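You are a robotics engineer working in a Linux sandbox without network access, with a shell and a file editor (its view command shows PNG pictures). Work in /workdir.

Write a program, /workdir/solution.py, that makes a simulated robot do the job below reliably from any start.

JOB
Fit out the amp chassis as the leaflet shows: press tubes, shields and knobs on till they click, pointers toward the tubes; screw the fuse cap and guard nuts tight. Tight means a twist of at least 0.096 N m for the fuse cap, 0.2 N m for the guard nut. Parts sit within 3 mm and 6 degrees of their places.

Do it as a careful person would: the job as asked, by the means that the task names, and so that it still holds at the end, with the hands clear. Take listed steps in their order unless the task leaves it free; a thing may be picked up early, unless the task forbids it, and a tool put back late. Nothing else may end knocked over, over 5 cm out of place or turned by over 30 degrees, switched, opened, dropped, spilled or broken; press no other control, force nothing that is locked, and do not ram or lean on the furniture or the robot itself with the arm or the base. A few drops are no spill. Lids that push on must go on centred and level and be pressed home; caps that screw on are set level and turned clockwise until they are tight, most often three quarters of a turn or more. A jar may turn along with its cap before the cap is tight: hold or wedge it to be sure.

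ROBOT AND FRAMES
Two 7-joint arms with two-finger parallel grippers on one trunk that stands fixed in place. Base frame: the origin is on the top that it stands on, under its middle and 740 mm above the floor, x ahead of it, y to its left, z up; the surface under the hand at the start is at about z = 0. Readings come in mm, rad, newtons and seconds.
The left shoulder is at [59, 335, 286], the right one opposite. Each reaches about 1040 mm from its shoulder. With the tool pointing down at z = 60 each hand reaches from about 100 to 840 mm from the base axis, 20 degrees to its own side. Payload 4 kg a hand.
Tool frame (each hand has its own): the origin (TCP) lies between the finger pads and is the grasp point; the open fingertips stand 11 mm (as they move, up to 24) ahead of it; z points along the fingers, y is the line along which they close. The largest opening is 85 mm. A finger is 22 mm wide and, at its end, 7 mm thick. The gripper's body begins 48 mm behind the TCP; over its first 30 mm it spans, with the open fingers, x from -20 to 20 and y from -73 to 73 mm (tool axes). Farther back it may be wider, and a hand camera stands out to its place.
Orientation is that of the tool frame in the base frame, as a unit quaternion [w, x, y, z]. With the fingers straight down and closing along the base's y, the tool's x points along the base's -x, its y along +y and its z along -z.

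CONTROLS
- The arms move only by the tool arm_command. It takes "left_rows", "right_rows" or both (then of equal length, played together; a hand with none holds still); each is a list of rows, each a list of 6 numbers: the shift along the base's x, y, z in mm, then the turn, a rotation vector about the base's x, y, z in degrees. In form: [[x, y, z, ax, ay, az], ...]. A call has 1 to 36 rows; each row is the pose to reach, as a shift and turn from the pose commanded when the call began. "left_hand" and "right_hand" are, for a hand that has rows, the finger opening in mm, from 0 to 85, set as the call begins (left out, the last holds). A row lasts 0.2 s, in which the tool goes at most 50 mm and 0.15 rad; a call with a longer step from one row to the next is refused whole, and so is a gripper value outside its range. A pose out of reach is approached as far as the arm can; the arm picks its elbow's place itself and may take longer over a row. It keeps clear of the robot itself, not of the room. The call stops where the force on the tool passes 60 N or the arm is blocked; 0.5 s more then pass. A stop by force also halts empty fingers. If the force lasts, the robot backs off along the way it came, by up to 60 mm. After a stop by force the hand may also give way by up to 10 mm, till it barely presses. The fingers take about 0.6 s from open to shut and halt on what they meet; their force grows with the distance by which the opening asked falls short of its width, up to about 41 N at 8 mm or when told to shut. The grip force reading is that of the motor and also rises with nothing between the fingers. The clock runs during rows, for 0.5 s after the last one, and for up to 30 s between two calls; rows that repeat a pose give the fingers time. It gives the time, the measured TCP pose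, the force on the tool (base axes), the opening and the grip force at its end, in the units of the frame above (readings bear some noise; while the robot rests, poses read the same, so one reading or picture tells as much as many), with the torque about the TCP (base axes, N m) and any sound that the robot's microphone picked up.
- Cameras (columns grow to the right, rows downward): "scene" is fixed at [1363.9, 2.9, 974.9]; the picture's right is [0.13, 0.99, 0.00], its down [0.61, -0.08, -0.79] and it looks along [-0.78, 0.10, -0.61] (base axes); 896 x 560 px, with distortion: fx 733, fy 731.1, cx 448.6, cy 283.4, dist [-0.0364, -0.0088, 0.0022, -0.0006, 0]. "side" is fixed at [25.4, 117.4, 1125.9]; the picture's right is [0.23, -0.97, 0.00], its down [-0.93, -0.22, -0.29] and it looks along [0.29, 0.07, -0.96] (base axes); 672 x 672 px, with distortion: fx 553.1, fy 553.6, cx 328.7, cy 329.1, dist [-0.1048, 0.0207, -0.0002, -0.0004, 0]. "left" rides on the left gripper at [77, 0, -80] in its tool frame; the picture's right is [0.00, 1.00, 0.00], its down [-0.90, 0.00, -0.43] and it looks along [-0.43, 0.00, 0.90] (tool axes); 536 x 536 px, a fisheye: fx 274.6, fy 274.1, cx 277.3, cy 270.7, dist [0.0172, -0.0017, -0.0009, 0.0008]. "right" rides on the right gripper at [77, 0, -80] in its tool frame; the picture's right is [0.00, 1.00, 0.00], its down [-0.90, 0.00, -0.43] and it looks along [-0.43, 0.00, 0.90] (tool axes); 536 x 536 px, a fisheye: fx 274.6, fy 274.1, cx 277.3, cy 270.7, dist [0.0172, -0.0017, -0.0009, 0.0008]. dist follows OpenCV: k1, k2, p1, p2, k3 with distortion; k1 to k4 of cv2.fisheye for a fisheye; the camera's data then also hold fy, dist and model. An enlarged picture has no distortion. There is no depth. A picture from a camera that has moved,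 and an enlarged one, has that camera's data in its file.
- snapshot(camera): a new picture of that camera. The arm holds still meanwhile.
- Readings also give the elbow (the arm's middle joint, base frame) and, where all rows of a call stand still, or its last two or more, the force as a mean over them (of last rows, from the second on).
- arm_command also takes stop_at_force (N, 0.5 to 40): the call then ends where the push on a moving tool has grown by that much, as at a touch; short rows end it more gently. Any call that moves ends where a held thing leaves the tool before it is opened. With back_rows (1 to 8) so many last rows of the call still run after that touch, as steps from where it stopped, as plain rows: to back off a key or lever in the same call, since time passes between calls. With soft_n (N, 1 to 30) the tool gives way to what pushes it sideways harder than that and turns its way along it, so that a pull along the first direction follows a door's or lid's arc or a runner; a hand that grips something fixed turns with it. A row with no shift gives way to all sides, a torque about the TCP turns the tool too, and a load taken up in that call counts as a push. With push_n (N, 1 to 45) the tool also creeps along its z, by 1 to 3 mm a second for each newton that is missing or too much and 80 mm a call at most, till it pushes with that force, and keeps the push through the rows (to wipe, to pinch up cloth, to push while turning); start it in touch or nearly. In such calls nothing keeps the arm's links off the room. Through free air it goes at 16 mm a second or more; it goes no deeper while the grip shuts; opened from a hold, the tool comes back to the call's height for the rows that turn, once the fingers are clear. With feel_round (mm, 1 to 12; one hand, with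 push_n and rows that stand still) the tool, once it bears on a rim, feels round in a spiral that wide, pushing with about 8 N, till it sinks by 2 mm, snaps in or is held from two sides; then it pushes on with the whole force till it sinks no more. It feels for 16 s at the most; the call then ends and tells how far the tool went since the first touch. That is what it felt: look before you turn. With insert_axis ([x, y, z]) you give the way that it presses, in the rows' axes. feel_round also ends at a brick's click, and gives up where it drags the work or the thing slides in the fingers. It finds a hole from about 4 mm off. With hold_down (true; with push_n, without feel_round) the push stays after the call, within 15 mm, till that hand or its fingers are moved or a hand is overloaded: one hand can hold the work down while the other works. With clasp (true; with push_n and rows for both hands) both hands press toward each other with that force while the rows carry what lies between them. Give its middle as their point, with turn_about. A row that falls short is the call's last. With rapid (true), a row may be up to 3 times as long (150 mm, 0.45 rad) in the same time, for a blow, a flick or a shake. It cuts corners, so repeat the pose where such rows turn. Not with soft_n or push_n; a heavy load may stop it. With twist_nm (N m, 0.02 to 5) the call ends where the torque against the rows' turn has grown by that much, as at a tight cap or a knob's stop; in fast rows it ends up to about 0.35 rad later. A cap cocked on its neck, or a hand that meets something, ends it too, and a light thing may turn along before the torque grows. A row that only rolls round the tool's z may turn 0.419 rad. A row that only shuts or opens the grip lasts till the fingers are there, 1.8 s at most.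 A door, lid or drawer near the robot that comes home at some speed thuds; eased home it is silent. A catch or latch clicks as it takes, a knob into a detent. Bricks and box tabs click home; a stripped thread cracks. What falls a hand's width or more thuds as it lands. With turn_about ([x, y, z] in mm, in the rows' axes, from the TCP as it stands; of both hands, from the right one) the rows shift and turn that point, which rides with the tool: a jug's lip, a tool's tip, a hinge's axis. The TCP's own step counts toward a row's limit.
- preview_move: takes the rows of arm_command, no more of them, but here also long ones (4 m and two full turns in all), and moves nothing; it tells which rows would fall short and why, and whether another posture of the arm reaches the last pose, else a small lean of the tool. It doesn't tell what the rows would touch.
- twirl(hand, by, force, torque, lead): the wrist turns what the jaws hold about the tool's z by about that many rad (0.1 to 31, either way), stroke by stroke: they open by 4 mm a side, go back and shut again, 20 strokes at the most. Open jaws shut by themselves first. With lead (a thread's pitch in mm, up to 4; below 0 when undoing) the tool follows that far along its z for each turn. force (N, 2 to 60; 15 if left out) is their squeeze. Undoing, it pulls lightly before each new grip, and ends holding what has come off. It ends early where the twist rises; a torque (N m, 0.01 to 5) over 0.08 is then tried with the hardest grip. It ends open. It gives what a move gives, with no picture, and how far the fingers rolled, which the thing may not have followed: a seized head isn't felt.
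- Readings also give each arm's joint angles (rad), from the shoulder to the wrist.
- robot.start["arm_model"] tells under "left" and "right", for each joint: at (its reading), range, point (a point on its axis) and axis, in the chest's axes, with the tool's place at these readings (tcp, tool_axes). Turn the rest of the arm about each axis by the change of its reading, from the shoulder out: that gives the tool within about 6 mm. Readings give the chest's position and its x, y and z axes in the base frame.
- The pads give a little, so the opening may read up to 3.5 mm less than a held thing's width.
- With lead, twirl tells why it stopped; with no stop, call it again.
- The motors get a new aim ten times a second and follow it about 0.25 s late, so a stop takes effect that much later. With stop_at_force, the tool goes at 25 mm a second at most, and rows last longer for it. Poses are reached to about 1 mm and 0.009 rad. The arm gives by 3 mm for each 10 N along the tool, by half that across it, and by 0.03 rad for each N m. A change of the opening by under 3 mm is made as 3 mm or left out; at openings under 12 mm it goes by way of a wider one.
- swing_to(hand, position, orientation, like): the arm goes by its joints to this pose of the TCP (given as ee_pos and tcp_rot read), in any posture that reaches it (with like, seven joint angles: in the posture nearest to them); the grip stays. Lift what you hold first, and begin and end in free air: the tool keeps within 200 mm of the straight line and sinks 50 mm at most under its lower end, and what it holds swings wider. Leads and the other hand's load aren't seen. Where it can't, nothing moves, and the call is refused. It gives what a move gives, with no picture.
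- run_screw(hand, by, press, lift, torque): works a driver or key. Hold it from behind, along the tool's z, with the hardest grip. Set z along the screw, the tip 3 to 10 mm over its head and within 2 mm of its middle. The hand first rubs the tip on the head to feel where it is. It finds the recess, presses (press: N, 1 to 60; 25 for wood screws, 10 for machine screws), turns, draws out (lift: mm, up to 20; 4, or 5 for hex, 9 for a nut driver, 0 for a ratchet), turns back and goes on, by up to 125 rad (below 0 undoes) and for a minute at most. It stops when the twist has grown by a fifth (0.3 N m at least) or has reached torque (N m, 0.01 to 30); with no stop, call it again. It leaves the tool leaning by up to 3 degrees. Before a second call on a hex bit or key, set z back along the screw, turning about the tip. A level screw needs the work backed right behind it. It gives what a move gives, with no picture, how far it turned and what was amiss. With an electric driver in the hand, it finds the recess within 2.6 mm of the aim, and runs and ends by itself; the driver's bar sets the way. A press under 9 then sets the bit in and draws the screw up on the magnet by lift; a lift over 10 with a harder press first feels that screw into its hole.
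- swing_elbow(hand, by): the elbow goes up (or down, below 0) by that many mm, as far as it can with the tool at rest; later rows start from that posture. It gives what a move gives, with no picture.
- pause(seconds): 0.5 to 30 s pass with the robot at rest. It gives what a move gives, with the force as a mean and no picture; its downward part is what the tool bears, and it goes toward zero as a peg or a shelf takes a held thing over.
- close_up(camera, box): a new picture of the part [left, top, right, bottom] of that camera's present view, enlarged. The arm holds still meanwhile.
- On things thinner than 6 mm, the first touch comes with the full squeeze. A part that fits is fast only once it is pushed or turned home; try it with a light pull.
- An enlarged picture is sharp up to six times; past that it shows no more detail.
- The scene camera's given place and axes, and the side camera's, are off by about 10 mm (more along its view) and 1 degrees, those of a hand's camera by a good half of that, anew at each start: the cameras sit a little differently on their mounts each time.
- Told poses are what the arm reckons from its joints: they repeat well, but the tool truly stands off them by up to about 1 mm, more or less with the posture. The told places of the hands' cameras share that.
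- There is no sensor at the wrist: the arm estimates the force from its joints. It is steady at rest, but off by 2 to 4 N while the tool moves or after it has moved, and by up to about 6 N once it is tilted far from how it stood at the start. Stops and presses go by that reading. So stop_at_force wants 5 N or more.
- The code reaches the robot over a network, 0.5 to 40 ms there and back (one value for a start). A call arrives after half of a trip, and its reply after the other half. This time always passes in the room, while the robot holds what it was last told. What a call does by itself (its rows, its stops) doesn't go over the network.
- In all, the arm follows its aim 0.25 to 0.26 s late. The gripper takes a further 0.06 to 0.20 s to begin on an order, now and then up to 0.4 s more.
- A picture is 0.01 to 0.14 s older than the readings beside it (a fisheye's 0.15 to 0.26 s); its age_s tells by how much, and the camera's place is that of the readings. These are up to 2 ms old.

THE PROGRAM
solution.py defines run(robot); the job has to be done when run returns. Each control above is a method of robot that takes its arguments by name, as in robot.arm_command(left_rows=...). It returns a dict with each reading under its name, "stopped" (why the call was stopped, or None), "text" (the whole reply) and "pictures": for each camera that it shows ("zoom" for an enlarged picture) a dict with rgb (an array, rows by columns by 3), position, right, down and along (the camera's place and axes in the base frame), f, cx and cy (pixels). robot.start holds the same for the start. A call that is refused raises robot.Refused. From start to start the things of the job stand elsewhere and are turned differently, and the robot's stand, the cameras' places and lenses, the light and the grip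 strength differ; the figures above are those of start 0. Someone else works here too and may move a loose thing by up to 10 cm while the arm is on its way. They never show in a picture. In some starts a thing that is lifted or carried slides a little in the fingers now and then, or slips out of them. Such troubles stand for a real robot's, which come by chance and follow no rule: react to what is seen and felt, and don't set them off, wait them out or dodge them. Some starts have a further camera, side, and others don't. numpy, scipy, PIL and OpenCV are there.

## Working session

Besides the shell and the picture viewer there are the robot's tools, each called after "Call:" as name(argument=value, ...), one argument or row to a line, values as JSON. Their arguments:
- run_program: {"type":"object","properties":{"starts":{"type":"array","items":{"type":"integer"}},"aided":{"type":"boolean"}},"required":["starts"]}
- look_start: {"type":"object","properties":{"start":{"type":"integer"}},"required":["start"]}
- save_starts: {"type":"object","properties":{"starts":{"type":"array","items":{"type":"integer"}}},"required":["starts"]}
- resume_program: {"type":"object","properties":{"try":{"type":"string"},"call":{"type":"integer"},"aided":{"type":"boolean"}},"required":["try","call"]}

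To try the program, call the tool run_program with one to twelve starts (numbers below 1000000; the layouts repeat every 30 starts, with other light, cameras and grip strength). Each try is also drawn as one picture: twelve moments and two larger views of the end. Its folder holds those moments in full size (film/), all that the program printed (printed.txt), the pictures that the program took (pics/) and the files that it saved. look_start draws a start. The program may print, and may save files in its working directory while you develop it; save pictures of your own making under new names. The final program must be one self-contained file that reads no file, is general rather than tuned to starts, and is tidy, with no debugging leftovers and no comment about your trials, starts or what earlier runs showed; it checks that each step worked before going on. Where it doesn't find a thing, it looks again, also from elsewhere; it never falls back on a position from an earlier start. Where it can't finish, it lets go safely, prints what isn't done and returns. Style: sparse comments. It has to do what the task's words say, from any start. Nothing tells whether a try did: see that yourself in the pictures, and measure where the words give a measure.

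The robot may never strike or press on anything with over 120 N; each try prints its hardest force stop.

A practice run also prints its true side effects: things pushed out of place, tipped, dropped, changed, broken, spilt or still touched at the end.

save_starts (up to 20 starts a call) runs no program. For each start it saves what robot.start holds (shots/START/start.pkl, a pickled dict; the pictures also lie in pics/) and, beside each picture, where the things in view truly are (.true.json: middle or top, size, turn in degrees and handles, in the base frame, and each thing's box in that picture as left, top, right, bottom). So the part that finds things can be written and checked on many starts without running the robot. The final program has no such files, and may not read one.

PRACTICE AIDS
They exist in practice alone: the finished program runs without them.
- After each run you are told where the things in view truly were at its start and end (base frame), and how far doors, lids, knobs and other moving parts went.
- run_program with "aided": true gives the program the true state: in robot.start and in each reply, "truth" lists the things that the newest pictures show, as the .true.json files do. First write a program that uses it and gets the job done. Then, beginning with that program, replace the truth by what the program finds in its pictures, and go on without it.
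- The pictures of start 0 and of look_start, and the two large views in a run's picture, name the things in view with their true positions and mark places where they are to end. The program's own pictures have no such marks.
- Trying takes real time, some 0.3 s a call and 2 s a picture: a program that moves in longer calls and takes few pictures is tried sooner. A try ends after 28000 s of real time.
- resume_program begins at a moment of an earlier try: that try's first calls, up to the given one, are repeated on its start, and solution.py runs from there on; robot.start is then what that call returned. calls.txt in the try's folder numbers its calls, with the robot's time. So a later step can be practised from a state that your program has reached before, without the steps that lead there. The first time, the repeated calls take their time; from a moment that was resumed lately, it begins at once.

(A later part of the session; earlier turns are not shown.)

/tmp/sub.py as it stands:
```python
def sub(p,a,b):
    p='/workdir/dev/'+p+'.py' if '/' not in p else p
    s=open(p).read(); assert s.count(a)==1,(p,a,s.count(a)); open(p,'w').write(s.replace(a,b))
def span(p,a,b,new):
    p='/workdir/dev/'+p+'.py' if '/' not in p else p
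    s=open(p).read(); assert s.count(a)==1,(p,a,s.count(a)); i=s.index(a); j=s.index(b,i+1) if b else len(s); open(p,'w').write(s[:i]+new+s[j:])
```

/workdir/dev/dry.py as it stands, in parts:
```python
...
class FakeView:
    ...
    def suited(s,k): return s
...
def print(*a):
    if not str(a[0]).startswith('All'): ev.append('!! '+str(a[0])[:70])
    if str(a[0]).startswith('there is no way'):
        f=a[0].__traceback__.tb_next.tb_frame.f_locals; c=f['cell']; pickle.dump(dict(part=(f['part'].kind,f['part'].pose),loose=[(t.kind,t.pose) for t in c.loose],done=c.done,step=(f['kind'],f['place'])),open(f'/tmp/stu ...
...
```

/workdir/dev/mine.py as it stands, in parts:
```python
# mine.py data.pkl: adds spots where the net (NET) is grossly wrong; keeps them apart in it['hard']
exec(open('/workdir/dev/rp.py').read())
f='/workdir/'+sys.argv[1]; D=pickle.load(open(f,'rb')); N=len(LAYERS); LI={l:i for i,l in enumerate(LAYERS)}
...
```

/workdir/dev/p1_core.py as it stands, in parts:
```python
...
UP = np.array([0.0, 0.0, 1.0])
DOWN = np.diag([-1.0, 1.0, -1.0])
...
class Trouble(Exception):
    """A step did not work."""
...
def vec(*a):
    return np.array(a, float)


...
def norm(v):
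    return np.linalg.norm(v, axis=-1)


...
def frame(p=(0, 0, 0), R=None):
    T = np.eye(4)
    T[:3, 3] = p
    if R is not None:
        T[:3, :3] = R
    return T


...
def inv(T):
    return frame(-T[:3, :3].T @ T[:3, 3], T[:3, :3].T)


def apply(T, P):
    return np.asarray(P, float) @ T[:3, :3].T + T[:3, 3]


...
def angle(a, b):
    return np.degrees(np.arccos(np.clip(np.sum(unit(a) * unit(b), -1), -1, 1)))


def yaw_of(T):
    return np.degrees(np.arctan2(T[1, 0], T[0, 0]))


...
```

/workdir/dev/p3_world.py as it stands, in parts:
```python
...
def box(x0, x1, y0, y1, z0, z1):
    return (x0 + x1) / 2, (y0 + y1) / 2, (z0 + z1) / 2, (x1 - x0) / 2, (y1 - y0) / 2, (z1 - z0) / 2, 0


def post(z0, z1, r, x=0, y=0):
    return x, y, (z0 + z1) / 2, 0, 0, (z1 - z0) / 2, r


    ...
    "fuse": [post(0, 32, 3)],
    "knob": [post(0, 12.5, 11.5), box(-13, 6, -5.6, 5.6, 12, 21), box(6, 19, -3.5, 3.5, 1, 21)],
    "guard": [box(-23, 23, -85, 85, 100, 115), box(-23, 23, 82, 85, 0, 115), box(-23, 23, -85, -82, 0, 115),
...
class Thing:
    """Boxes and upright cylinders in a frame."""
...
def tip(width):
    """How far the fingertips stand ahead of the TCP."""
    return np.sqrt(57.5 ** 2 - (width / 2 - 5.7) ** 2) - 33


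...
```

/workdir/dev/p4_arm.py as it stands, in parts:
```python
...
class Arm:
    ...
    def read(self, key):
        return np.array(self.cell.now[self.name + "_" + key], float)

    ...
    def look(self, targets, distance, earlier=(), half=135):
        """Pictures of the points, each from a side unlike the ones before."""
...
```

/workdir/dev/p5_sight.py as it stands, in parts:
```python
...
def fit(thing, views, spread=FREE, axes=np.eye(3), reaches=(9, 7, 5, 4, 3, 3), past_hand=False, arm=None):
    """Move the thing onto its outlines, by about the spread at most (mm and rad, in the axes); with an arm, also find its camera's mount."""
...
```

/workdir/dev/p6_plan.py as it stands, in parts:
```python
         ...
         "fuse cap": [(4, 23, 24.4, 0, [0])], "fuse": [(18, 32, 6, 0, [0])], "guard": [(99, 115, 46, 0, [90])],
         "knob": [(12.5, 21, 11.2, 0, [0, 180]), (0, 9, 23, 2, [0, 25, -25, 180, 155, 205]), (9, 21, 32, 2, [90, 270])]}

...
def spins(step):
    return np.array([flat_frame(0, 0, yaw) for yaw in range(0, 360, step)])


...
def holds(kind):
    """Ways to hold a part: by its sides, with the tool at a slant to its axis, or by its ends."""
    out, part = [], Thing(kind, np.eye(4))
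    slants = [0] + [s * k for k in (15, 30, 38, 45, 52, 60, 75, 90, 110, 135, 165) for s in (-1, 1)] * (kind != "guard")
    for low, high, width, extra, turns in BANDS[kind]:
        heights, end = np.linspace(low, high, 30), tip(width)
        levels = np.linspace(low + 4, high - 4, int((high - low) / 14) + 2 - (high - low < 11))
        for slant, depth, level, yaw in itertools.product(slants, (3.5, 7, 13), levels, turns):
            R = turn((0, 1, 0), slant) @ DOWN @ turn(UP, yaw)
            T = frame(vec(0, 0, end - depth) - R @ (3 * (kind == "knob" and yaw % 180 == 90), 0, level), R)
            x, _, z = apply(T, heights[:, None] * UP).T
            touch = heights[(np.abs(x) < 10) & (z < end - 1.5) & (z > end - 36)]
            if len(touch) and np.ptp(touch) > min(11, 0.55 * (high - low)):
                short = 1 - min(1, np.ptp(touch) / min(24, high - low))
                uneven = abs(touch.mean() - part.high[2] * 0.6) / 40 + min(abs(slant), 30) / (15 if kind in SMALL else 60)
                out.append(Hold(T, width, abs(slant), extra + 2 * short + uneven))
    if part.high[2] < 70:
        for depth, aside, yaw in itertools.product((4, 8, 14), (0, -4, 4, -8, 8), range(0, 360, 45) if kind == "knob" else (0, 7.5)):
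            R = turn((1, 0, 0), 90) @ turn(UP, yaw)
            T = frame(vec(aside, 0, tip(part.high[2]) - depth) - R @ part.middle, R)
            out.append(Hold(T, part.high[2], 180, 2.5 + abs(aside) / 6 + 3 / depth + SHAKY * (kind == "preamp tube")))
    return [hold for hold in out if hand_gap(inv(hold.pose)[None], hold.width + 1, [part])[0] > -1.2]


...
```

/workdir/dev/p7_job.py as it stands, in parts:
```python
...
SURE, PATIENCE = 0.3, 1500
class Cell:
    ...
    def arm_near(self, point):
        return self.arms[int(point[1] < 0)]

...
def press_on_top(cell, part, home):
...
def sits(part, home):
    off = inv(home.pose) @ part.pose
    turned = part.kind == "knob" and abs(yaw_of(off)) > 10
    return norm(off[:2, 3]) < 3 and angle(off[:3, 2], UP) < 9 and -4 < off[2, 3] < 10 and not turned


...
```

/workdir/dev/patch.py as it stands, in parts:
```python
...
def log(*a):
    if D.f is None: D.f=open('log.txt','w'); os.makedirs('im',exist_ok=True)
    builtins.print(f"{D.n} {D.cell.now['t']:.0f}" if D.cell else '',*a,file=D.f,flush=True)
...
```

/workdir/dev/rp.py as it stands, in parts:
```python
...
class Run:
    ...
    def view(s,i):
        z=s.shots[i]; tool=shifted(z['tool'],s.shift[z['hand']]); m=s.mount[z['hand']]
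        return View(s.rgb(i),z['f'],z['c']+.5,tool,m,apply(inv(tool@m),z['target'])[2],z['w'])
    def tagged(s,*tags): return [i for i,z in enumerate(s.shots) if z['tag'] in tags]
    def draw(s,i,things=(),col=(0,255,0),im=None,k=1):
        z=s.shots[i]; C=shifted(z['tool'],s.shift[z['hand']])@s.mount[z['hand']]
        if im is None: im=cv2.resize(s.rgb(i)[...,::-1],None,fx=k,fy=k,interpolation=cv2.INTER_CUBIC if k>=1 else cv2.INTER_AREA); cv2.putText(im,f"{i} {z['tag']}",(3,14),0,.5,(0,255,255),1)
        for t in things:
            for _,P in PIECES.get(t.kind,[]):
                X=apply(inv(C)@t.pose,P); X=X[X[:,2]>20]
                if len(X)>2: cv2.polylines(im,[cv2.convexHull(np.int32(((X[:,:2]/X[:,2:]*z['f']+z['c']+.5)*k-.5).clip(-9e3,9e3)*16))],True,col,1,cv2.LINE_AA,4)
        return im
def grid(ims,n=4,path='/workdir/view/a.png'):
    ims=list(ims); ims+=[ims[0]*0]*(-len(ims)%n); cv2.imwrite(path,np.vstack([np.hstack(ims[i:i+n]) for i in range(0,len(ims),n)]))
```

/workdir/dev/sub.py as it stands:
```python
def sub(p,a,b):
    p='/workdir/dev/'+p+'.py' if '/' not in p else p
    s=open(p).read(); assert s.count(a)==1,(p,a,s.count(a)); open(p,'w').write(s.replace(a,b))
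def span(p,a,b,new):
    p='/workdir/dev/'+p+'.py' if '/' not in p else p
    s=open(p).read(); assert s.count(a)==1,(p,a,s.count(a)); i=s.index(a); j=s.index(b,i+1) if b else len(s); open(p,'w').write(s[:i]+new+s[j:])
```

```bash
cd /workdir; cat dev/p7_job.py
```

```text
# ---------------------------------------------------------------- the cell

FIXTURES = ("tube tray", "parts tray", "cable tray", "bin", "leaflet")
SURE, PATIENCE = 0.3, 1500


class Cell:
    """The robot's readings and what is known of the things round it."""

    def __init__(self, robot):
        self.robot, self.now, self.clicked = robot, dict(robot.start), False
        self.fixed = {kind: Thing(kind, np.eye(4)) for kind in ("table", "room", "trunk", "unseen")}
        self.loose, self.done, self.rng = [], [], np.random.default_rng(0)
        self.lost, self.busy, self.failures, self.pushes = None, None, 0, 0
        self.arms = [Arm(self, name) for name in HANDS]

    def call(self, name, **arguments):
        try:
            reply = getattr(self.robot, name)(**arguments)
        except self.robot.Refused as refusal:
            raise Trouble(f"{name} was refused: {refusal}") from None
        self.now.update(reply)
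        self.clicked |= bool(re.search("heard:.*(snap|click)", reply["text"]))
        return reply

    @property
    def chassis(self):
        return self.fixed["chassis"]

    def seated(self, kind, place):
        return Thing(kind, self.chassis.pose @ frame((*place, SEATS[kind].home)))

    @property
    def things(self):
        return [*self.fixed.values(), *self.loose, *(arm.column for arm in self.arms), *(self.seated(*step) for step in self.done)]

    def besides(self, part):
        return [thing for thing in self.things if thing is not part]

    def make_way(self, arm):
        self.busy = arm
        for other in self.arms:
            if other is not arm and norm(other.q - other.parked) > 0.15:
                other.travel(other.parked)

    def arm_near(self, point):
        return self.arms[int(point[1] < 0)]

    def survey(self):
        """Find the chassis, set both cameras true by it, and find everything else."""
        arms, views = sorted(self.arms, key=lambda arm: abs(arm.pose[1, 3])), []
        for _ in range(3):
            views += arms[0].look([(290, y, 50) for y in (-110, 0, 110)], 370, views, 180)
            chassis = find_flat("chassis", views)
            if chassis and fit(chassis, views, FLAT, reaches=(25, 18, 12, 8, 5), arm=arms[0]).sureness > 0.3:
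                break
        else:
            raise Trouble("the chassis is not to be seen")
        self.fixed["chassis"], views = chassis, []
        for arm in arms:
            self.calibrate(arm, arm is arms[0])
            views += self.sweep(arm)
        for kind in FIXTURES:
            if not (fixture := find_flat(kind, views)):
                views += [view for arm in arms for view in self.sweep(arm, views)]
            if fixture := fixture or find_flat(kind, views):
                self.fixed[kind] = fit(fixture, views, FLAT, reaches=(20, 12, 8, 5, 4))
        del self.fixed["unseen"]
        self.take_in(views)

    def calibrate(self, arm, first):
        targets = apply(self.chassis.pose, [(0, 90, 60), (-40, 0, 60), (20, 90, 60), (-50, -70, 60)] * 2)
        seen = Thing("chassis", self.chassis.pose)
        fit(seen, arm.look(targets, 250), vec(9, 9, 9, 1e-5, 1e-5, 1), reaches=(22, 16, 12, 8, 5, 4, 3, 3), arm=arm)
        if first:
            self.chassis.pose = lifted(seen.pose, -seen.pose[2, 3])
        arm.shift += self.chassis.pose[:3, 3] - seen.pose[:3, 3]

    def sweep(self, arm, earlier=(), distance=380):
        x, y = self.chassis.pose[:2, 3]
        places = [(-150, 60), (20, 20), (150, 150), (160, 330), (120, 480), (0, 500), (-160, 470), (0, 330), (-170, 250), (0, 230)]
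        return arm.look([(max(x + a, 130), y + arm.side * b, 10) for a, b in places], distance, earlier, 180)

    def take_in(self, views, near=UP, radius=70):
        """Add what the views show to the loose parts, and forget what was known near a point."""
        seated, fixed, fresh = [self.seated(*step) for step in self.done], list(self.fixed.values()), []
        for part in sorted((p for kind in PARTS for p in find_parts(kind, views, fixed)), key=lambda part: -part.sureness):
            if clearance(part.middle[None, None], 0, fixed)[0] > -2 and not any(same_place(part, t) for t in seated + fresh):
                fresh.append(part)
        kept = [part for part in self.loose if norm(part.middle - near) > radius]
        self.loose = kept + [part for part in fresh if not any(same_place(part, t) for t in kept)]

    def inspect(self, point, distance=200, radius=70):
        """Look at a point from three sides, and after failures from more."""
        views = self.arm_near(point).look([point] * (3 + min(self.failures, 2)), distance)
        self.take_in(views, point, radius * (len(views) > 1))
        return views

    def left(self, kind):
        return PARTS[kind] - sum(step[0] == kind for step in self.done)

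    def likely(self, kind):
        """The loose parts of a kind, no more of them than there can be."""
        return sorted((part for part in self.loose if part.kind == kind), key=lambda part: -part.sureness)[:self.left(kind)]

    def seek(self, kind, near, wanted=1, sweeps=4):
        """Look about, first near a point, till so many loose parts of the kind are known."""
        arms, views = sorted(self.arms, key=lambda arm: arm is not self.arm_near(near)), []
        if len(self.likely(kind)) < wanted:
            self.inspect(near, 300)
        for distance, arm in list(itertools.product((380, 270), arms))[:sweeps]:
            if len(self.likely(kind)) < wanted:
                views += self.sweep(arm, views, distance)
                self.take_in(views[-20:], near, 0)
        return self.likely(kind)

    def find(self, kind):
        """A loose part of the kind, seen from close by; the uppermost comes first."""
        where = self.chassis.middle
        for _ in range(4):
            if not (parts := self.seek(kind, where)):
                break
            guess = max(parts, key=lambda part: part.middle[2] + 30 * self.failures * self.rng.random())
            if part := self.closer(guess):
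                return part
            where = guess.middle
        raise Trouble(f"no {kind} is to be found")

    def closer(self, part):
        self.inspect(part.middle, 300 if part.kind == "guard" else 200)
        least = SURE - 0.04 * min(self.failures, 3)
        seen = [p for p in self.loose if p.kind == part.kind and p.sureness > least and norm(p.middle - part.middle) < 50]
        return min(seen, key=lambda p: norm(p.middle - part.middle), default=None)

    def check_seat(self, home):
        """Look whether the chassis has moved, and what lies about a seat."""
        seen = fit(Thing("chassis", self.chassis.pose), self.inspect(home.middle, 250, 0), FLAT, reaches=(12, 8, 5, 4, 3))
        if seen.sureness > 0.4 and norm(apply(seen.pose @ inv(self.chassis.pose), home.middle) - home.middle) > 2:
            self.chassis.pose = seen.pose

    def in_seat(self, home):
        """The loose part, if any, that is in a seat or in the way to it."""
        skin = apply(home.pose, home.skin())
        gaps = {part: part.distance(skin).min() for kind in PARTS for part in self.likely(kind) if part.middle[2] > DECK}
        return min((part for part in gaps if gaps[part] < 15), key=gaps.get, default=None)

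    def grasps(self, part, shaky=False):
        """After failures the order is shuffled, so that another grasp gets its turn."""
        options = grasps(part, self.besides(part), shaky or self.failures > 1)
        luck = {id(grasp.hold): self.rng.normal(0, 0.5 * min(self.failures, 3)) for grasp in options}
        return sorted((grasp._replace(cost=grasp.cost + luck[id(grasp.hold)]) for grasp in options), key=lambda grasp: grasp.cost)


def same_place(a, b):
    if a.kind == b.kind == "guard":
        return True
    return min(a.distance(b.middle[None])[0], b.distance(a.middle[None])[0]) < 2


# ---------------------------------------------------------------- handling

def pick(cell, plan):
    arm, part, grasp, hold = plan.arm, plan.part, plan.grasp, plan.grasp.hold
    cell.make_way(arm)
    arm.grip(grasp.opening)
    arm.travel(picking(arm, grasp, arm.obstacles(part), plan.onward)[0])
    view = arm.picture(part.middle, {"guard": 180, **dict.fromkeys(SMALL, 80)}.get(part.kind, 130)).suited(part.kind)
    seen = fit(Thing(part.kind, part.pose), [view], vec(0.3, 0.3, 0.01, 1e-4, 1e-4, 0.005), reaches=(5, 4, 3))
    if seen.sureness < 0.15 and not cell.failures:
        raise Trouble(f"the {part.kind} is not where it was")
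    tool = seen.pose @ inv(part.pose) @ grasp.tool if seen.sureness > SURE and norm(seen.middle - part.middle) < 6 else grasp.tool
    arm.line(backed(tool, 45))
    for _ in range(2):
        if not arm.line(tool, step=3, stop_at_force=7):
            break
    if reached := norm(arm.pose[:3, 3] - tool[:3, 3]) < 2.5:
        arm.grip(hold.width - 10)
    if not reached or not max(-5, -hold.width / 2) < arm.width - hold.width < 3.5:
        let_go(arm, grasp.opening)
        raise Trouble(f"the fingers missed the {part.kind}")
    cell.loose.remove(part)
    off, arm.held, arm.gripped = inv(arm.pose) @ tool, part, arm.width
    arm.in_hand = frame(off[:3, 3] * (1, 0, 1), turn(rotvec(off[:3, :3]) * (0, 1, 0))) @ hold.pose
    if arm.line(lifted(arm.aim, 70), step=5, stop_at_force=25):
        let_go(arm, grasp.opening)
        raise Trouble(f"the {part.kind} does not come up")


def let_go(arm, opening=None):
    if arm.held:
        arm.held.pose = arm.load
        arm.cell.loose.append(arm.held)
    arm.held = None
    arm.grip(opening or arm.width + PLAY + 1)
    arm.line(backed(arm.aim, 60), step=10)


def bring(arm, goal):
    """Carry the held part to above the goal; the tool's pose at the goal."""
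    _, tool, q = placing(arm, Hold(arm.in_hand, arm.gripped, 0, 0), goal, arm.obstacles(), 0.3)
    arm.travel(q)
    return tool


def put_down(arm, goal):
    arm.sink(lifted(bring(arm, goal), -4))
    let_go(arm)


def push(cell, part, yielding=()):
    """Shove the part to where it can be grasped; whether there was a way."""
    if not (found := best_push(cell.arms, part, cell.besides(part), yielding, cell.pushes)):
        return False
    arm, q, start, stroke, rolls = found
    cell.pushes += 1
    cell.make_way(arm)
    arm.grip(0)
    arm.travel(q)
    arm.line(backed(start, 45))
    stopped = arm.line(lifted(start, -6 * rolls), step=3, stop_at_force=6)
    if rolls:
        arm.line(shifted(arm.aim, stroke), step=3, push_n=5)
    elif not stopped:
        arm.line(shifted(start, stroke), step=4, stop_at_force=15)
    went = (arm.pose[:3, 3] - start[:3, 3]) * (1, 1, 0)
    part.pose = shifted(part.pose, went / (1 + rolls))
    arm.line(backed(shifted(arm.aim, -2 * (not rolls) * unit(stroke)), 60), step=10)
    if norm(went) < norm(stroke) / 2:
        raise Trouble(f"the {part.kind} does not give way")
    return True


def relocate(cell, part, goal=None, shaky=False):
    """Put the part somewhere else, best so that it can go on from there to the goal; whether there was a way."""
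    things, options, ways = cell.besides(part), cell.grasps(part, shaky), []
    for rest in rests(part, cell.arms, things) if options else ():
        if plan := best_plan(cell.arms, part, options, rest, things, 6):
            ways.append((plan, rest))
            if goal is None or leads_on(cell, Thing(part.kind, rest.poses[0]), goal, things):
                del ways[:-1]
                break
    if ways:
        plan, rest = ways[0]
        pick(cell, plan)
        put_down(plan.arm, rest)
    return bool(ways)


def make_room(cell, part, goal=None):
    """Move a part that cannot be taken as it lies, or else one of its neighbours."""
    if relocate(cell, part, goal) or push(cell, part) or relocate(cell, part, goal, True):
        return
    skin = apply(part.pose, part.skin())
    for other in sorted((t for t in cell.loose if t is not part), key=lambda t: t.distance(skin).min())[:3]:
        if other.distance(skin).min() < 70 and (other := cell.closer(other)) and (relocate(cell, other) or push(cell, other)):
            return
    if not (part := cell.closer(part)) or not push(cell, part, cell.loose):
        raise Trouble("there is no way to take the next part")


def leads_on(cell, part, goal, things):
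    if part.axis[2] < 0.5 and goal.slant < 45:
        goal = next(rests(part, cell.arms, things))
    return best_plan(cell.arms, part, grasps(part, things), goal, things, 1)


def recover(cell):
    """After trouble, put down what a hand holds, and look for what has slipped out."""
    for arm in cell.arms:
        if part := arm.held:
            arm.line(lifted(arm.aim, 30), step=10, stop_at_force=15)
            part.pose, hold = arm.load, Hold(arm.in_hand, arm.gripped, 0, 0)
            goals = itertools.chain(rests(part, cell.arms, cell.things), as_it_is(part, cell.arms, cell.things))
            if not (goal := next((goal for goal in goals if placing(arm, hold, goal, arm.obstacles())[0] < np.inf), None)):
                raise Trouble(f"there is no place to put the {part.kind} down")
            put_down(arm, goal)
    if part := cell.lost:
        cell.lost = None
        cell.seek(part.kind, part.middle * (1, 1, 0) + 40 * UP, cell.left(part.kind), 1)


# ---------------------------------------------------------------- fitting

def insert(cell, arm, kind, goal):
    """Lower the held part into its seat; where it catches on the rim, feel round for the hole."""
    seat = SEATS[kind]
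    rest = lifted(bring(arm, goal), seat.rest - seat.home)
    cell.clicked, caught = False, (seat.ledge - seat.rest) / 2
    depth = 6 if kind == "guard nut" else 3
    if (high := arm.sink(lifted(rest, -depth)) - depth) > caught:
        arm.through([arm.aim] * 3, push_n=10, feel_round=4, insert_axis=[0, 0, -1])
        high = arm.sink(lifted(arm.aim, rest[2, 3] - depth - arm.aim[2, 3])) - depth
    # A nut that is upside down goes too deep.
    if flipped := kind == "guard nut" and high < -2.5:
        arm.in_hand = arm.in_hand @ frame((0, 0, 17), DOWN)
    if flipped or high > caught:
        arm.line(lifted(rest, goal.rise), step=5, stop_at_force=15)
        raise Trouble(f"the {kind} does not go into its seat")


def come_over(cell, part, goal, level, width):
    """Bring the better hand to above a part in its seat; the arm, and the tool's pose with the fingertips at a level on the part."""
    things, plans = cell.besides(part), []
    for arm, slant in itertools.product(cell.arms, (0, 9, -9)):
        hold = Hold(frame((0, 0, tip(width)), turn((0, 1, 0), slant)) @ frame((0, 0, level), DOWN), width, 0, 0)
        cost, tool, q = placing(arm, hold, goal, things + arm.other.aside, 0.5)
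        plans.append((cost + abs(slant) / 3 + arm.misses + norm(arm.pose[:3, 3] - part.middle) / 300, arm, tool, q))
    _, arm, tool, q = min(plans, key=lambda plan: plan[0])
    cell.make_way(arm)
    arm.grip(width and width + PLAY + 1)
    arm.travel(q)
    return arm, tool


def press_on_top(cell, part, home):
    arm, tool = come_over(cell, part, Goal(home.pose @ spins(15), 25), home.high[2] + 2, 0)
    arm.sink(lifted(tool, -4))
    arm.press(46)
    arm.line(backed(arm.aim, 60))
    if not cell.clicked:
        raise Trouble(f"the {part.kind} does not click")


def screw(cell, part, home, fresh):
    """Run the part down stroke by stroke, the last ones slowly, till the pads keep slipping on it against a full twist."""
    seat, width = SEATS[part.kind], BANDS[part.kind][0][2]
    goal, opening, thread = Goal(home.pose @ spins(6), 35, screwed=True), width + PLAY + 1, 360 * (seat.rest - seat.home)
    arm, tool = come_over(cell, part, goal, 6.5, width)
    things, ends = arm.obstacles(part), []
    for way in (-5, 5):
        end, q = 3 * way, arm.kin.track(arm.q, tool)[0]
        while abs(end) < 75:
            q, reached = arm.kin.track(q, pose := goal.rolled(tool, end + way))
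            if not (reached and arm.kin.spans(pose)) or arm.kin.slack(q) < 0.1 or hand_gap(pose[None], opening, things)[0] < 0.5:
                break
            end += way
        ends.append(end)

    def roll(start, end, step, jaws):
        arm.through([goal.rolled(tool, by) for by in np.linspace(start, end, int(abs(end - start) / step) + 2)[1:]], jaws)
        return arm.read("ft_torque")[2]

    (back, forth), at, turned, tight = ends, 0, 0, []
    try:
        free = not arm.line(tool, step=4, stop_at_force=9)
        while free and turned < thread + 1080 and sum(tight[-4:]) < 3:
            roll(at, back, 8, opening)
            slow = turned + forth - back > fresh * (thread - 120)
            at = min(forth, back + 60) if slow else forth
            twist = roll(back, at, 2 if slow else 8, 0)
            turned, free = turned + at - back, abs(arm.width - width) < 4
            if slow:
                arm.grip(opening)
                tight.append(free and twist - arm.read("ft_torque")[2] > TIGHT)
    finally:
        let_go(arm, opening)
    if sum(tight[-4:]) < 3:
        raise Trouble(f"the {part.kind} does not get tight")


def sits(part, home):
    off = inv(home.pose) @ part.pose
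    turned = part.kind == "knob" and abs(yaw_of(off)) > 10
    return norm(off[:2, 3]) < 3 and angle(off[:3, 2], UP) < 9 and -4 < off[2, 3] < 10 and not turned


def install(cell, kind, place):
    """One attempt at a step: it ends with the step done, with a part moved to a better place, or in trouble."""
    if cell.failures:
        cell.check_seat(cell.seated(kind, place))
    seat, home = SEATS[kind], cell.seated(kind, place)
    goal, part = Goal(home.pose @ symmetries(kind), seat.over - seat.home, seat.slant), cell.in_seat(home)
    cell.clicked = False
    if fresh := not (part and part.kind == kind and kind in THREADED + CLICKING and sits(part, home) and cell.failures % 2):
        part = part and cell.closer(part) or cell.find(kind)
        if part.kind != kind:
            return make_room(cell, part)
        if cell.failures % 4 == 3 and push(cell, part):
            raise Trouble(f"the {kind} had to be moved")
        if not (plan := best_plan(cell.arms, part, cell.grasps(part), goal, cell.besides(part))):
            return make_room(cell, part, goal)
        pick(cell, plan)
        insert(cell, plan.arm, kind, goal)
        if kind in CLICKING:
            plan.arm.press(28)
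        let_go(plan.arm)
    if kind in THREADED:
        screw(cell, part, home, fresh)
    if kind in CLICKING and not cell.clicked:
        press_on_top(cell, part, home)
    cell.loose.remove(part)
    cell.done.append((kind, place))


def carry_out(cell, step):
    """Attempt a step till it is done, within a limit of time."""
    start, cell.failures, cell.pushes = cell.now["t"], 0, 0
    for arm in cell.arms:
        arm.misses = 0
    for _ in range(14):
        if step in cell.done or cell.now["t"] > start + PATIENCE:
            break
        try:
            recover(cell)
            install(cell, *step)
        except Trouble as trouble:
            print(trouble)
            cell.failures += 1
            cell.busy.misses += 1
    return step in cell.done


def run(robot):
    cell = Cell(robot)
    steps = [(kind, place) for kind, seat in SEATS.items() for place in seat.places]
    try:
        cell.survey()
        all(carry_out(cell, step) for step in steps)
        recover(cell)
        cell.make_way(None)
    except Trouble as trouble:
        print(trouble)
    missing = [kind for kind, place in steps if (kind, place) not in cell.done]
    print("Not done: " + ", ".join(missing) if missing else "All parts are fitted.")
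```

```bash
cd /workdir/dev; cat dry.py; cat fake.py; for r in 210 213 218; do grep -B4 -m1 "missed the knob" ../runs/020_start$r/log.txt | cut -c1-170; done; cat ../train3.log
```

```text
# plan-level dry run on the labelled layouts: dry.py layouts...
import os,sys,glob,pickle,time,traceback; os.environ['OPENBLAS_NUM_THREADS']='1'; sys.path.insert(0,'/workdir/dev')
for _p in ('p1_core','p2_cam','p3_world','p5_sight','p4_arm','p6_plan','p7_job','fake'): exec(compile(open(f'/workdir/dev/{_p}.py').read(),_p,'exec'))
np.set_printoptions(precision=0,suppress=True,linewidth=170)
SC=pickle.load(open('/workdir/dev/scenes.pkl','rb')); RUNS=sorted(SC,key=lambda d:int(d.split('start')[1])%30); V=os.environ.get('V')
class FakeView:
    def __init__(s,rgb,f,c,tool,mount,*a): s.tool=tool; s.eye=(tool@mount)[:3,3]
    def suited(s,k): return s
View=FakeView
def fit(t,*a,**k): t.sureness=1; return t
def survey(c):
    for t in L:
        if t['kind'] not in PARTS: c.fixed[t['kind']]=Thing(t['kind'],t['pose'])
        elif t['span'][0]==0:
            T=t['pose'] if t['pose'] is not None else axis_frame(t['c'],turn((0,1,0),t['tilt'])@UP)@frame((0,0,-Thing(t['kind'],np.eye(4)).high[2]/2))
            c.loose.append(fit(Thing(t['kind'],T)))
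    del c.fixed['unseen']
Cell.survey=survey; Cell.take_in=lambda *a:None
_grip=Arm.grip
def grip(s,w):
    _grip(s,w)
    if sys._getframe(1).f_code.co_name=='pick' and w<sys._getframe(1).f_locals['hold'].width: s.cell.now[s.name+'_width']=s.cell.robot.now[s.name+'_width']=w+10
Arm.grip=grip
_through=Arm.through
def through(s,p,width=None,**k):
    r=_through(s,p,width,**k)
    if width==0 and sys._getframe(1).f_code.co_name=='roll': s.cell.now[s.name+'_width']=s.cell.robot.now[s.name+'_width']=24
    return r
Arm.through=through
def press(s,most): s.cell.clicked=True
Arm.press=press
def sink(s,T): s.line(lifted(T,4)); return 4
Arm.sink=sink
TIGHT=-1
def wrapped(name,f):
    g=globals()[name]
    def w(*a,**k): t0=time.process_time(); f(*a,**k); return g(*a,**k)
    globals()[name]=w
ev=[]
_bp=best_push
def best_push(a,p,t,y,b):
    r=_bp(a,p,t,y,b)
    if V and r: ev.append(f'{p.middle} {r[3]}'); pickle.dump(dict(part=(p.kind,p.pose),loose=[(t.kind,t.pose) for t in a[0].cell.loose],done=a[0].cell.done,step=(p.kind,SEATS[p.kind].places[-1])),open(f'/tmp/stuck{n}.pkl','wb'))
    if r: ev.append(f'{"ROLL" if r[4] else "PUSH"}{"!"*bool(y)} {p.kind} {norm(r[3]):.0f}')
    return r
wrapped('put_down',lambda arm,g:ev.append(f'PUT {arm.held.kind} t{angle(arm.held.axis,UP):.0f}>{angle(g.poses[0,:3,2],UP):.0f}'+(f' {arm.held.middle} > {g.poses[0][:3,3]}' if V else '')))
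if V: wrapped('pick',lambda c,p:ev.append(f'\n {p.part.kind} {p.arm.name} s{p.grasp.hold.slant} w{p.grasp.hold.width} c{p.cost:.1f}'))
_route=Arm.route
def route(s,goal):
    w=_route(s,goal)
    if w is None and V:
        T=s.obstacles(); ev.append(f"noroute {s.name} {sys._getframe(2).f_code.co_name} {s.pose[:3,3]}>{s.kin.forward(goal)[0][7]} dq{np.degrees(goal-s.q)}"+' '.join(f"{t.kind}{g}" for t in T if (g:=s.gap(np.array([s.q,goal]),[t])).min()<12))
    return w
Arm.route=route
_print=print
def print(*a):
    if not str(a[0]).startswith('All'): ev.append('!! '+str(a[0])[:70])
    if str(a[0]).startswith('there is no way'):
        f=a[0].__traceback__.tb_next.tb_frame.f_locals; c=f['cell']; pickle.dump(dict(part=(f['part'].kind,f['part'].pose),loose=[(t.kind,t.pose) for t in c.loose],done=c.done,step=(f['kind'],f['place'])),open(f'/tmp/stuck{n}.pkl','wb')); raise KeyError('stuck')
for n in map(int,sys.argv[1:]):
    L=SC[RUNS[n]]; r=Fake(n); t0=time.process_time(); ev.clear()
    try: run(r)
    except KeyError: pass
    except Exception: ev.append(traceback.format_exc()[-700:])
    _print(n,f"robot {r.now['t']:.0f} cpu {time.process_time()-t0:.0f}",'; '.join(k+(f' x{m}' if (m:=len(list(g)))>1 else '') for k,g in itertools.groupby(ev)),flush=True)

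def restore(n):
    global L
    L=SC[RUNS[n]]; c=Cell(Fake(n)); c.survey(); S=pickle.load(open(f'/tmp/stuck{n}.pkl','rb')); c.loose=[fit(Thing(*t)) for t in S['loose']]; c.done=S['done']; part=min(c.loose,key=lambda t:norm(t.pose-S['part'][1]).sum())
    kind,place=S['step']; seat=SEATS[kind]; home=c.seated(kind,place)
    return c,part,Goal(home.pose@symmetries(kind),seat.over-seat.home,seat.slant)
def topview(c,part,R=220,s=1.5):
    g=np.arange(-R,R,1/s); P=np.dstack([*np.meshgrid(g,g,indexing='ij'),np.zeros((len(g),len(g)))])*-1+part.middle*(1,1,0); im=np.zeros(P.shape,'u1')
    for z in (2,6,12,20,28,40,52,70,100,140,200):
        for t in c.things: im[t.distance(P+z*UP,1)<0]=(0,0,255) if t is part else (0,200,255) if t in c.loose else [60+min(z*2,190)]*3
    e=-(apply(part.pose,(0,0,part.high[2]))-part.middle)[:2]*s+R*s; cv2.circle(im,(int(e[1]),int(e[0])),3,(255,255,255),-1)
    return im
# kinematic stand-in robot for dry runs
import pickle,json,sys,time
class Fake:
    class Refused(Exception): pass
    def __init__(s,n):
        from truth import truth
        s.start=pickle.load(open(f'/workdir/shots/{n}/start.pkl','rb')); s.start['truth']=truth(n); s.now={k:v for k,v in s.start.items() if k!='pictures'}
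        s.kin={h:Kinematics(s.start['arm_model'][h],vec(*s.start['chest position'])) for h in HANDS}; s.n=0
    def setq(s,h,q):
        P,_,R=s.kin[h].forward(q); *x,w=Rotation.from_matrix(R).as_quat()
        s.now.update({h+'_joint angles':q,h+'_ee_pos':P[7],h+'_tcp_rot':[w,*x]})
    def T(s,h):
        w,*x=s.now[h+'_tcp_rot']; return frame(s.now[h+'_ee_pos'],Rotation.from_quat([*x,w]).as_matrix())
    def reply(s,dt): s.now['t']+=dt; s.n+=1; return dict(s.now,stopped=None,text='')
    def swing_to(s,hand,position,orientation,like):
        d=np.abs(np.array(like)-s.now[hand+'_joint angles']).max(); s.setq(hand,np.array(like)); return s.reply(d/.35+.7)
    def arm_command(s,**k):
        for h in HANDS:
            if h+'_hand' in k: s.now[h+'_width']=k[h+'_hand']
            if h+'_rows' in k:
                T=s.T(h); q=np.array(s.now[h+'_joint angles']); n=len(k[h+'_rows'])
                for r in k[h+'_rows']: q=s.kin[h].track(q,frame(T[:3,3]+r[:3],turn(np.radians(r[3:]))@T[:3,:3]))[0]
                s.setq(h,q)
        return s.reply(.5+.2*n)
    def close_up(s,camera,box):
        C=s.T(camera)@MOUNT
        return dict(s.reply(0),pictures={'zoom':dict(rgb=np.zeros((536,536,3),'u1'),position=C[:3,3],right=C[:3,0],down=C[:3,1],along=C[:3,2],f=440,cx=268,cy=268)})
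157 351    arm_c r knob_test pick [ 344.1 -192.6   44.8] d [-0.2 -0.1 -0. ] F [1.  0.  2.8] Mz-0.25 w23.7  
158 352    arm_c r pick grip [ 344.1 -192.9   45.5] d [-0.2 -0.4  0.7] F [0.2 0.1 3.6] Mz-0.26 w20.7  
159 353    arm_c r let_go grip [ 343.9 -193.1   44.2] d [-0.4 -0.6 -0.6] F [-0.5  0.1  0.7] Mz-0.23 w25.5  
160 354    arm_c r let_go let_go [ 357.7 -201.6  103.7] d [ 0.4 -0.5  0.9] F [ 0.   1.2 -0.9] Mz-0.30 w25.5  
160 354 !! the fingers missed the knob
162 368    arm_c r knob_test pick [ 344.2 -314.6   35.7] d [ 0.  -0.4  0. ] F [2.1 0.4 1.4] Mz-0.14 w45.6  
163 369    arm_c r pick grip [ 344.1 -314.6   35.7] d [-0.1 -0.4  0. ] F [2.  0.5 1.4] Mz-0.14 w21.7  
164 370    arm_c r let_go grip [ 344.1 -314.6   35.6] d [-0.1 -0.4 -0.1] F [2.  0.5 1.4] Mz-0.14 w46.8  
165 372    arm_c r let_go let_go [ 344.  -314.4   95.5] d [-0.2 -0.2 -0.2] F [ 2.   0.2 -1.4] Mz-0.04 w46.8  
165 372 !! the fingers missed the knob
110 271    arm_c l knob_test pick [ 173.5 -290.2   36.9] d [-0.3  0.1  0. ] F [ 1.8 -0.2  3. ] Mz0.02 w24.9  
111 272    arm_c l pick grip [ 173.7 -290.1   36.7] d [-0.1  0.2 -0.2] F [ 1.8 -0.3  3. ] Mz0.01 w0.0  
112 273    arm_c l let_go grip [ 173.7 -290.1   36.7] d [-0.1  0.2 -0.2] F [ 1.7 -0.3  3. ] Mz0.02 w24.9  
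113 275    arm_c l let_go let_go [ 174.4 -275.    94.9] d [-0.1 -0.2  0. ] F [-0.4  0.   0.8] Mz0.06 w24.9  
113 275 !! the fingers missed the knob
```

```bash
cd /workdir/dev; cat > /tmp/q.py <<'E'
exec(open('/workdir/dev/rp.py').read())
T=[]
for n in (213,218):
    R=Run(f'020_start{n}'); i=R.tagged('pick')[0 if n==218 else -1]; log=open(R.dir+'/log.txt').read(); k=log.index('missed the knob'); i=int(re.findall(r'pic (\d+) pick',log[:k])[-1]); print(re.findall(r'== (?:closer|pick).*',log[:k])[-2:])
    P=[Thing(k,p) for k,p,s in R.shots[i]['loose'] if k=='knob']
    T+=[R.draw(j,P,k=.7) for j in (i-3,i-2,i-1,i)]
grid(T,4)
E
python3 /tmp/q.py
```

```text
['== closer knob [ 344.4 -317.1   18.6] -> [ 344.6 -314.1   18.6] t0.0 s0.52', '== pick right slant0 w32 open46 tilt0 cost3.5 hold [ 0.  -3.  27.6]']
['== closer knob [ 173.4 -295.9   10.6] -> [ 173.4 -298.7   10.6] t0.0 s0.61', '== pick left slant15 w11.2 open25.2 tilt15 cost4.7 hold [ 4.3  0.  36.9]']
```

View /workdir/view/a.png

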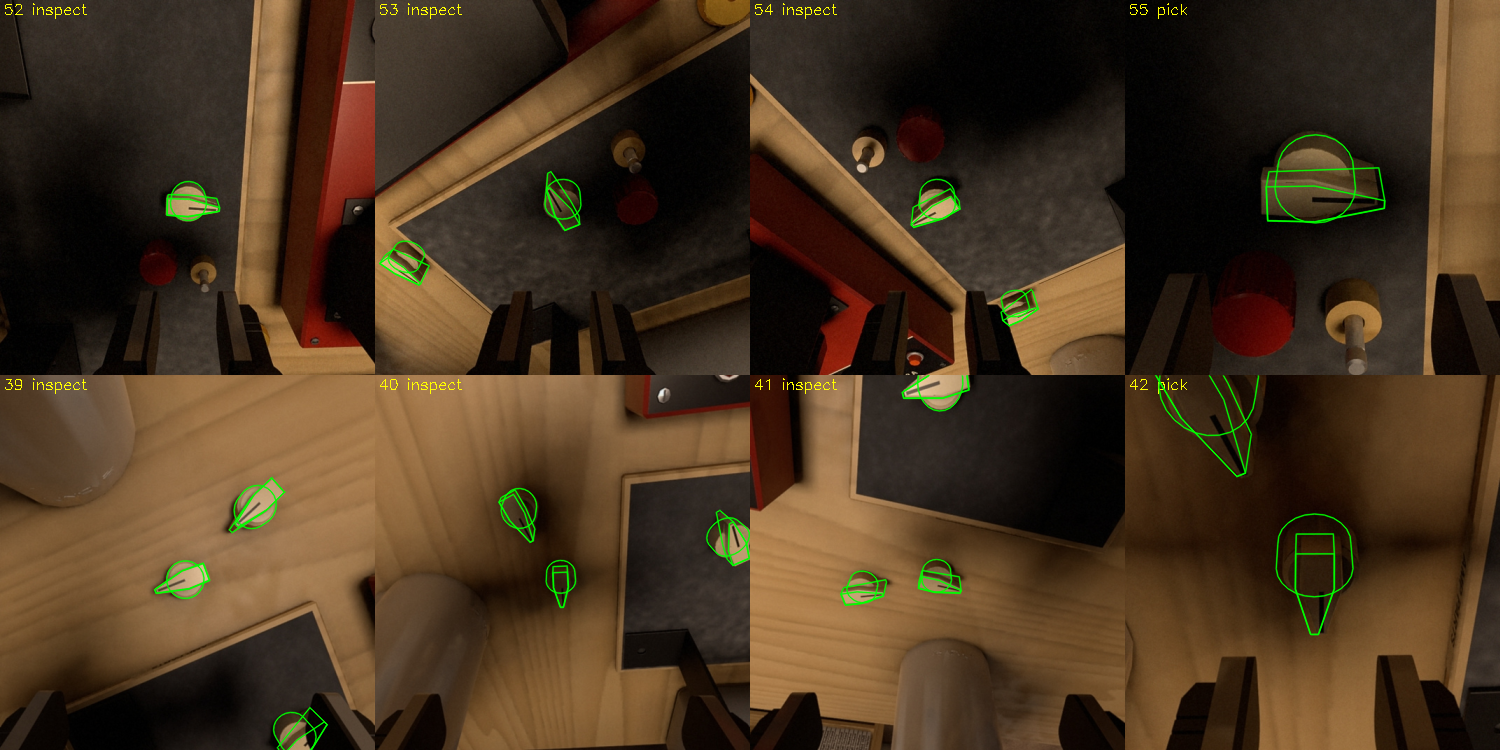

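```bash
cd /workdir/dev; python3 - <<'E'
exec(open('/workdir/dev/sub.py').read())
sub('p3_world','''[post(0, 12.5, 11.5), box(-13, 6, -5.6, 5.6, 12, 21)''','''[post(0, 12, 11.5), post(12, 14.5, 10), box(-13, 6, -5.6, 5.6, 12, 21)''')
sub('p6_plan','''[(12.5, 21, 11.2, 0, [0, 180]), (0, 9, 23, 2, [0, 25, -25, 180, 155, 205]), (9, 21, 32, 2, [90, 270])]''','''[(14, 21, 11.2, 0, [0, 180]), (2, 12, 23, 1, [0, 25, -25, 180, 155, 205])]''')
sub('p6_plan','''R @ (3 * (kind == "knob" and yaw % 180 == 90), 0, level), R)''','''R[:, 2] * level, R)''')
sub('p7_job','''step=5, stop_at_force=25):''','''step=5, stop_at_force=40 if part.kind == "knob" else 25):''')
sub('p7_job','''abs(yaw_of(off)) > 10
    return norm(off[:2, 3]) < 3 and angle(off[:3, 2], UP) < 9 and -4 < off[2, 3] < 10 and not turned
''','''abs(yaw_of(off)) > 5
    return norm(off[:2, 3]) < 3 and angle(off[:3, 2], UP) < 9 and -4 < off[2, 3] < 10 and not turned


def check_pointer(cell, part, home):
    """A knob clicks on whichever way it points."""
    views = [view.suited("knob") for view in cell.arm_near(home.middle).look([home.middle] * 3, 200)]
    guesses = [Thing("knob", T) for T in home.pose @ spins(30) if len(views) > 1]
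    seen = max((fit(guess, views, vec(1, 1, 1, 0.01, 0.01, 1)) for guess in guesses), key=lambda guess: guess.sureness, default=None)
    if seen and seen.sureness > SURE and not sits(seen, home):
        part.pose = seen.pose
        raise Trouble("the knob points the wrong way")
''')
sub('p7_job','''        press_on_top(cell, part, home)
    cell.loose.remove(part)''','''        press_on_top(cell, part, home)
    if kind == "knob":
        check_pointer(cell, part, home)
    cell.loose.remove(part)''')
E
cat > /tmp/q.py <<'E'
exec(open('/workdir/dev/rp.py').read())
for h in holds('knob'):
    if h.slant<50: 
        T=inv(h.pose); y=round(yaw_of(T@frame((0,0,0),DOWN)))
        if abs(y)<5: print(h.width,h.slant,round(h.cost,2),'tip',apply(T,[(-11,0,tip(h.width)),(11,0,tip(h.width))])[:,::2].ravel())
print(collections.Counter((h.width,h.slant) for h in holds('knob')))
E
python3 /tmp/q.py; cat ../train3.log
```

```text
11.2 0 0.77 tip [ 11.   14.5 -11.   14.5]
11.2 0 0.12 tip [ 11.  11. -11.  11.]
11.2 15 1.7 tip [  9.7  11.8 -11.5  17.5]
11.2 15 1.7 tip [11.5 17.5 -9.7 11.8]
23 0 1.53 tip [ 11.    2.5 -11.    2.5]
23 0 1.14 tip [ 11.  -1. -11.  -1.]
23 0 1.14 tip [ 11.  -7. -11.  -7.]
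23 15 2.53 tip [  9.7  -0.2 -11.5   5.5]
23 15 2.14 tip [  8.8  -3.6 -12.4   2.1]
23 15 2.14 tip [  7.3  -9.4 -14.   -3.7]
23 15 2.53 tip [11.5  5.5 -9.7 -0.2]
23 15 2.14 tip [12.4  2.1 -8.8 -3.6]
23 15 2.14 tip [14.  -3.7 -7.3 -9.4]
23 30 3.46 tip [  7.8  -2.5 -11.3   8.5]
23 30 3.14 tip [  6.   -5.6 -13.    5.4]
23 30 3.14 tip [  3.  -10.8 -16.    0.2]
23 30 3.46 tip [11.3  8.5 -7.8 -2.5]
23 30 3.14 tip [13.   5.4 -6.  -5.6]
23 30 3.14 tip [ 16.    0.2  -3.  -10.8]
23 38 3.46 tip [  6.5  -3.5 -10.8  10. ]
23 38 3.14 tip [  4.4  -6.3 -13.    7.3]
23 38 3.14 tip [  0.7 -11.  -16.7   2.5]
23 38 3.46 tip [10.8 10.  -6.5 -3.5]
23 38 3.14 tip [13.   7.3 -4.4 -6.3]
23 38 3.14 tip [ 16.7   2.5  -0.7 -11. ]
23 45 3.4 tip [  5.3  -4.3 -10.3  11.3]
23 45 3.14 tip [  2.8  -6.7 -12.7   8.8]
23 45 3.14 tip [ -1.4 -11.  -17.    4.6]
23 45 3.4 tip [10.3 11.3 -5.3 -4.3]
23 45 3.14 tip [12.7  8.8 -2.8 -6.7]
23 45 3.14 tip [ 17.    4.6   1.4 -11. ]
Counter({(np.float64(21.0), 180): 120, (23, 15): 36, (23, 30): 36, (23, 38): 36, (23, 45): 36, (23, 52): 36, (23, 60): 36, (23, 75): 36, (23, 90): 36, (23, 110): 36, (23, 135): 36, (23, 165): 36, (23, 0): 18, (11.2, 0): 4, (11.2, 15): 4})
```

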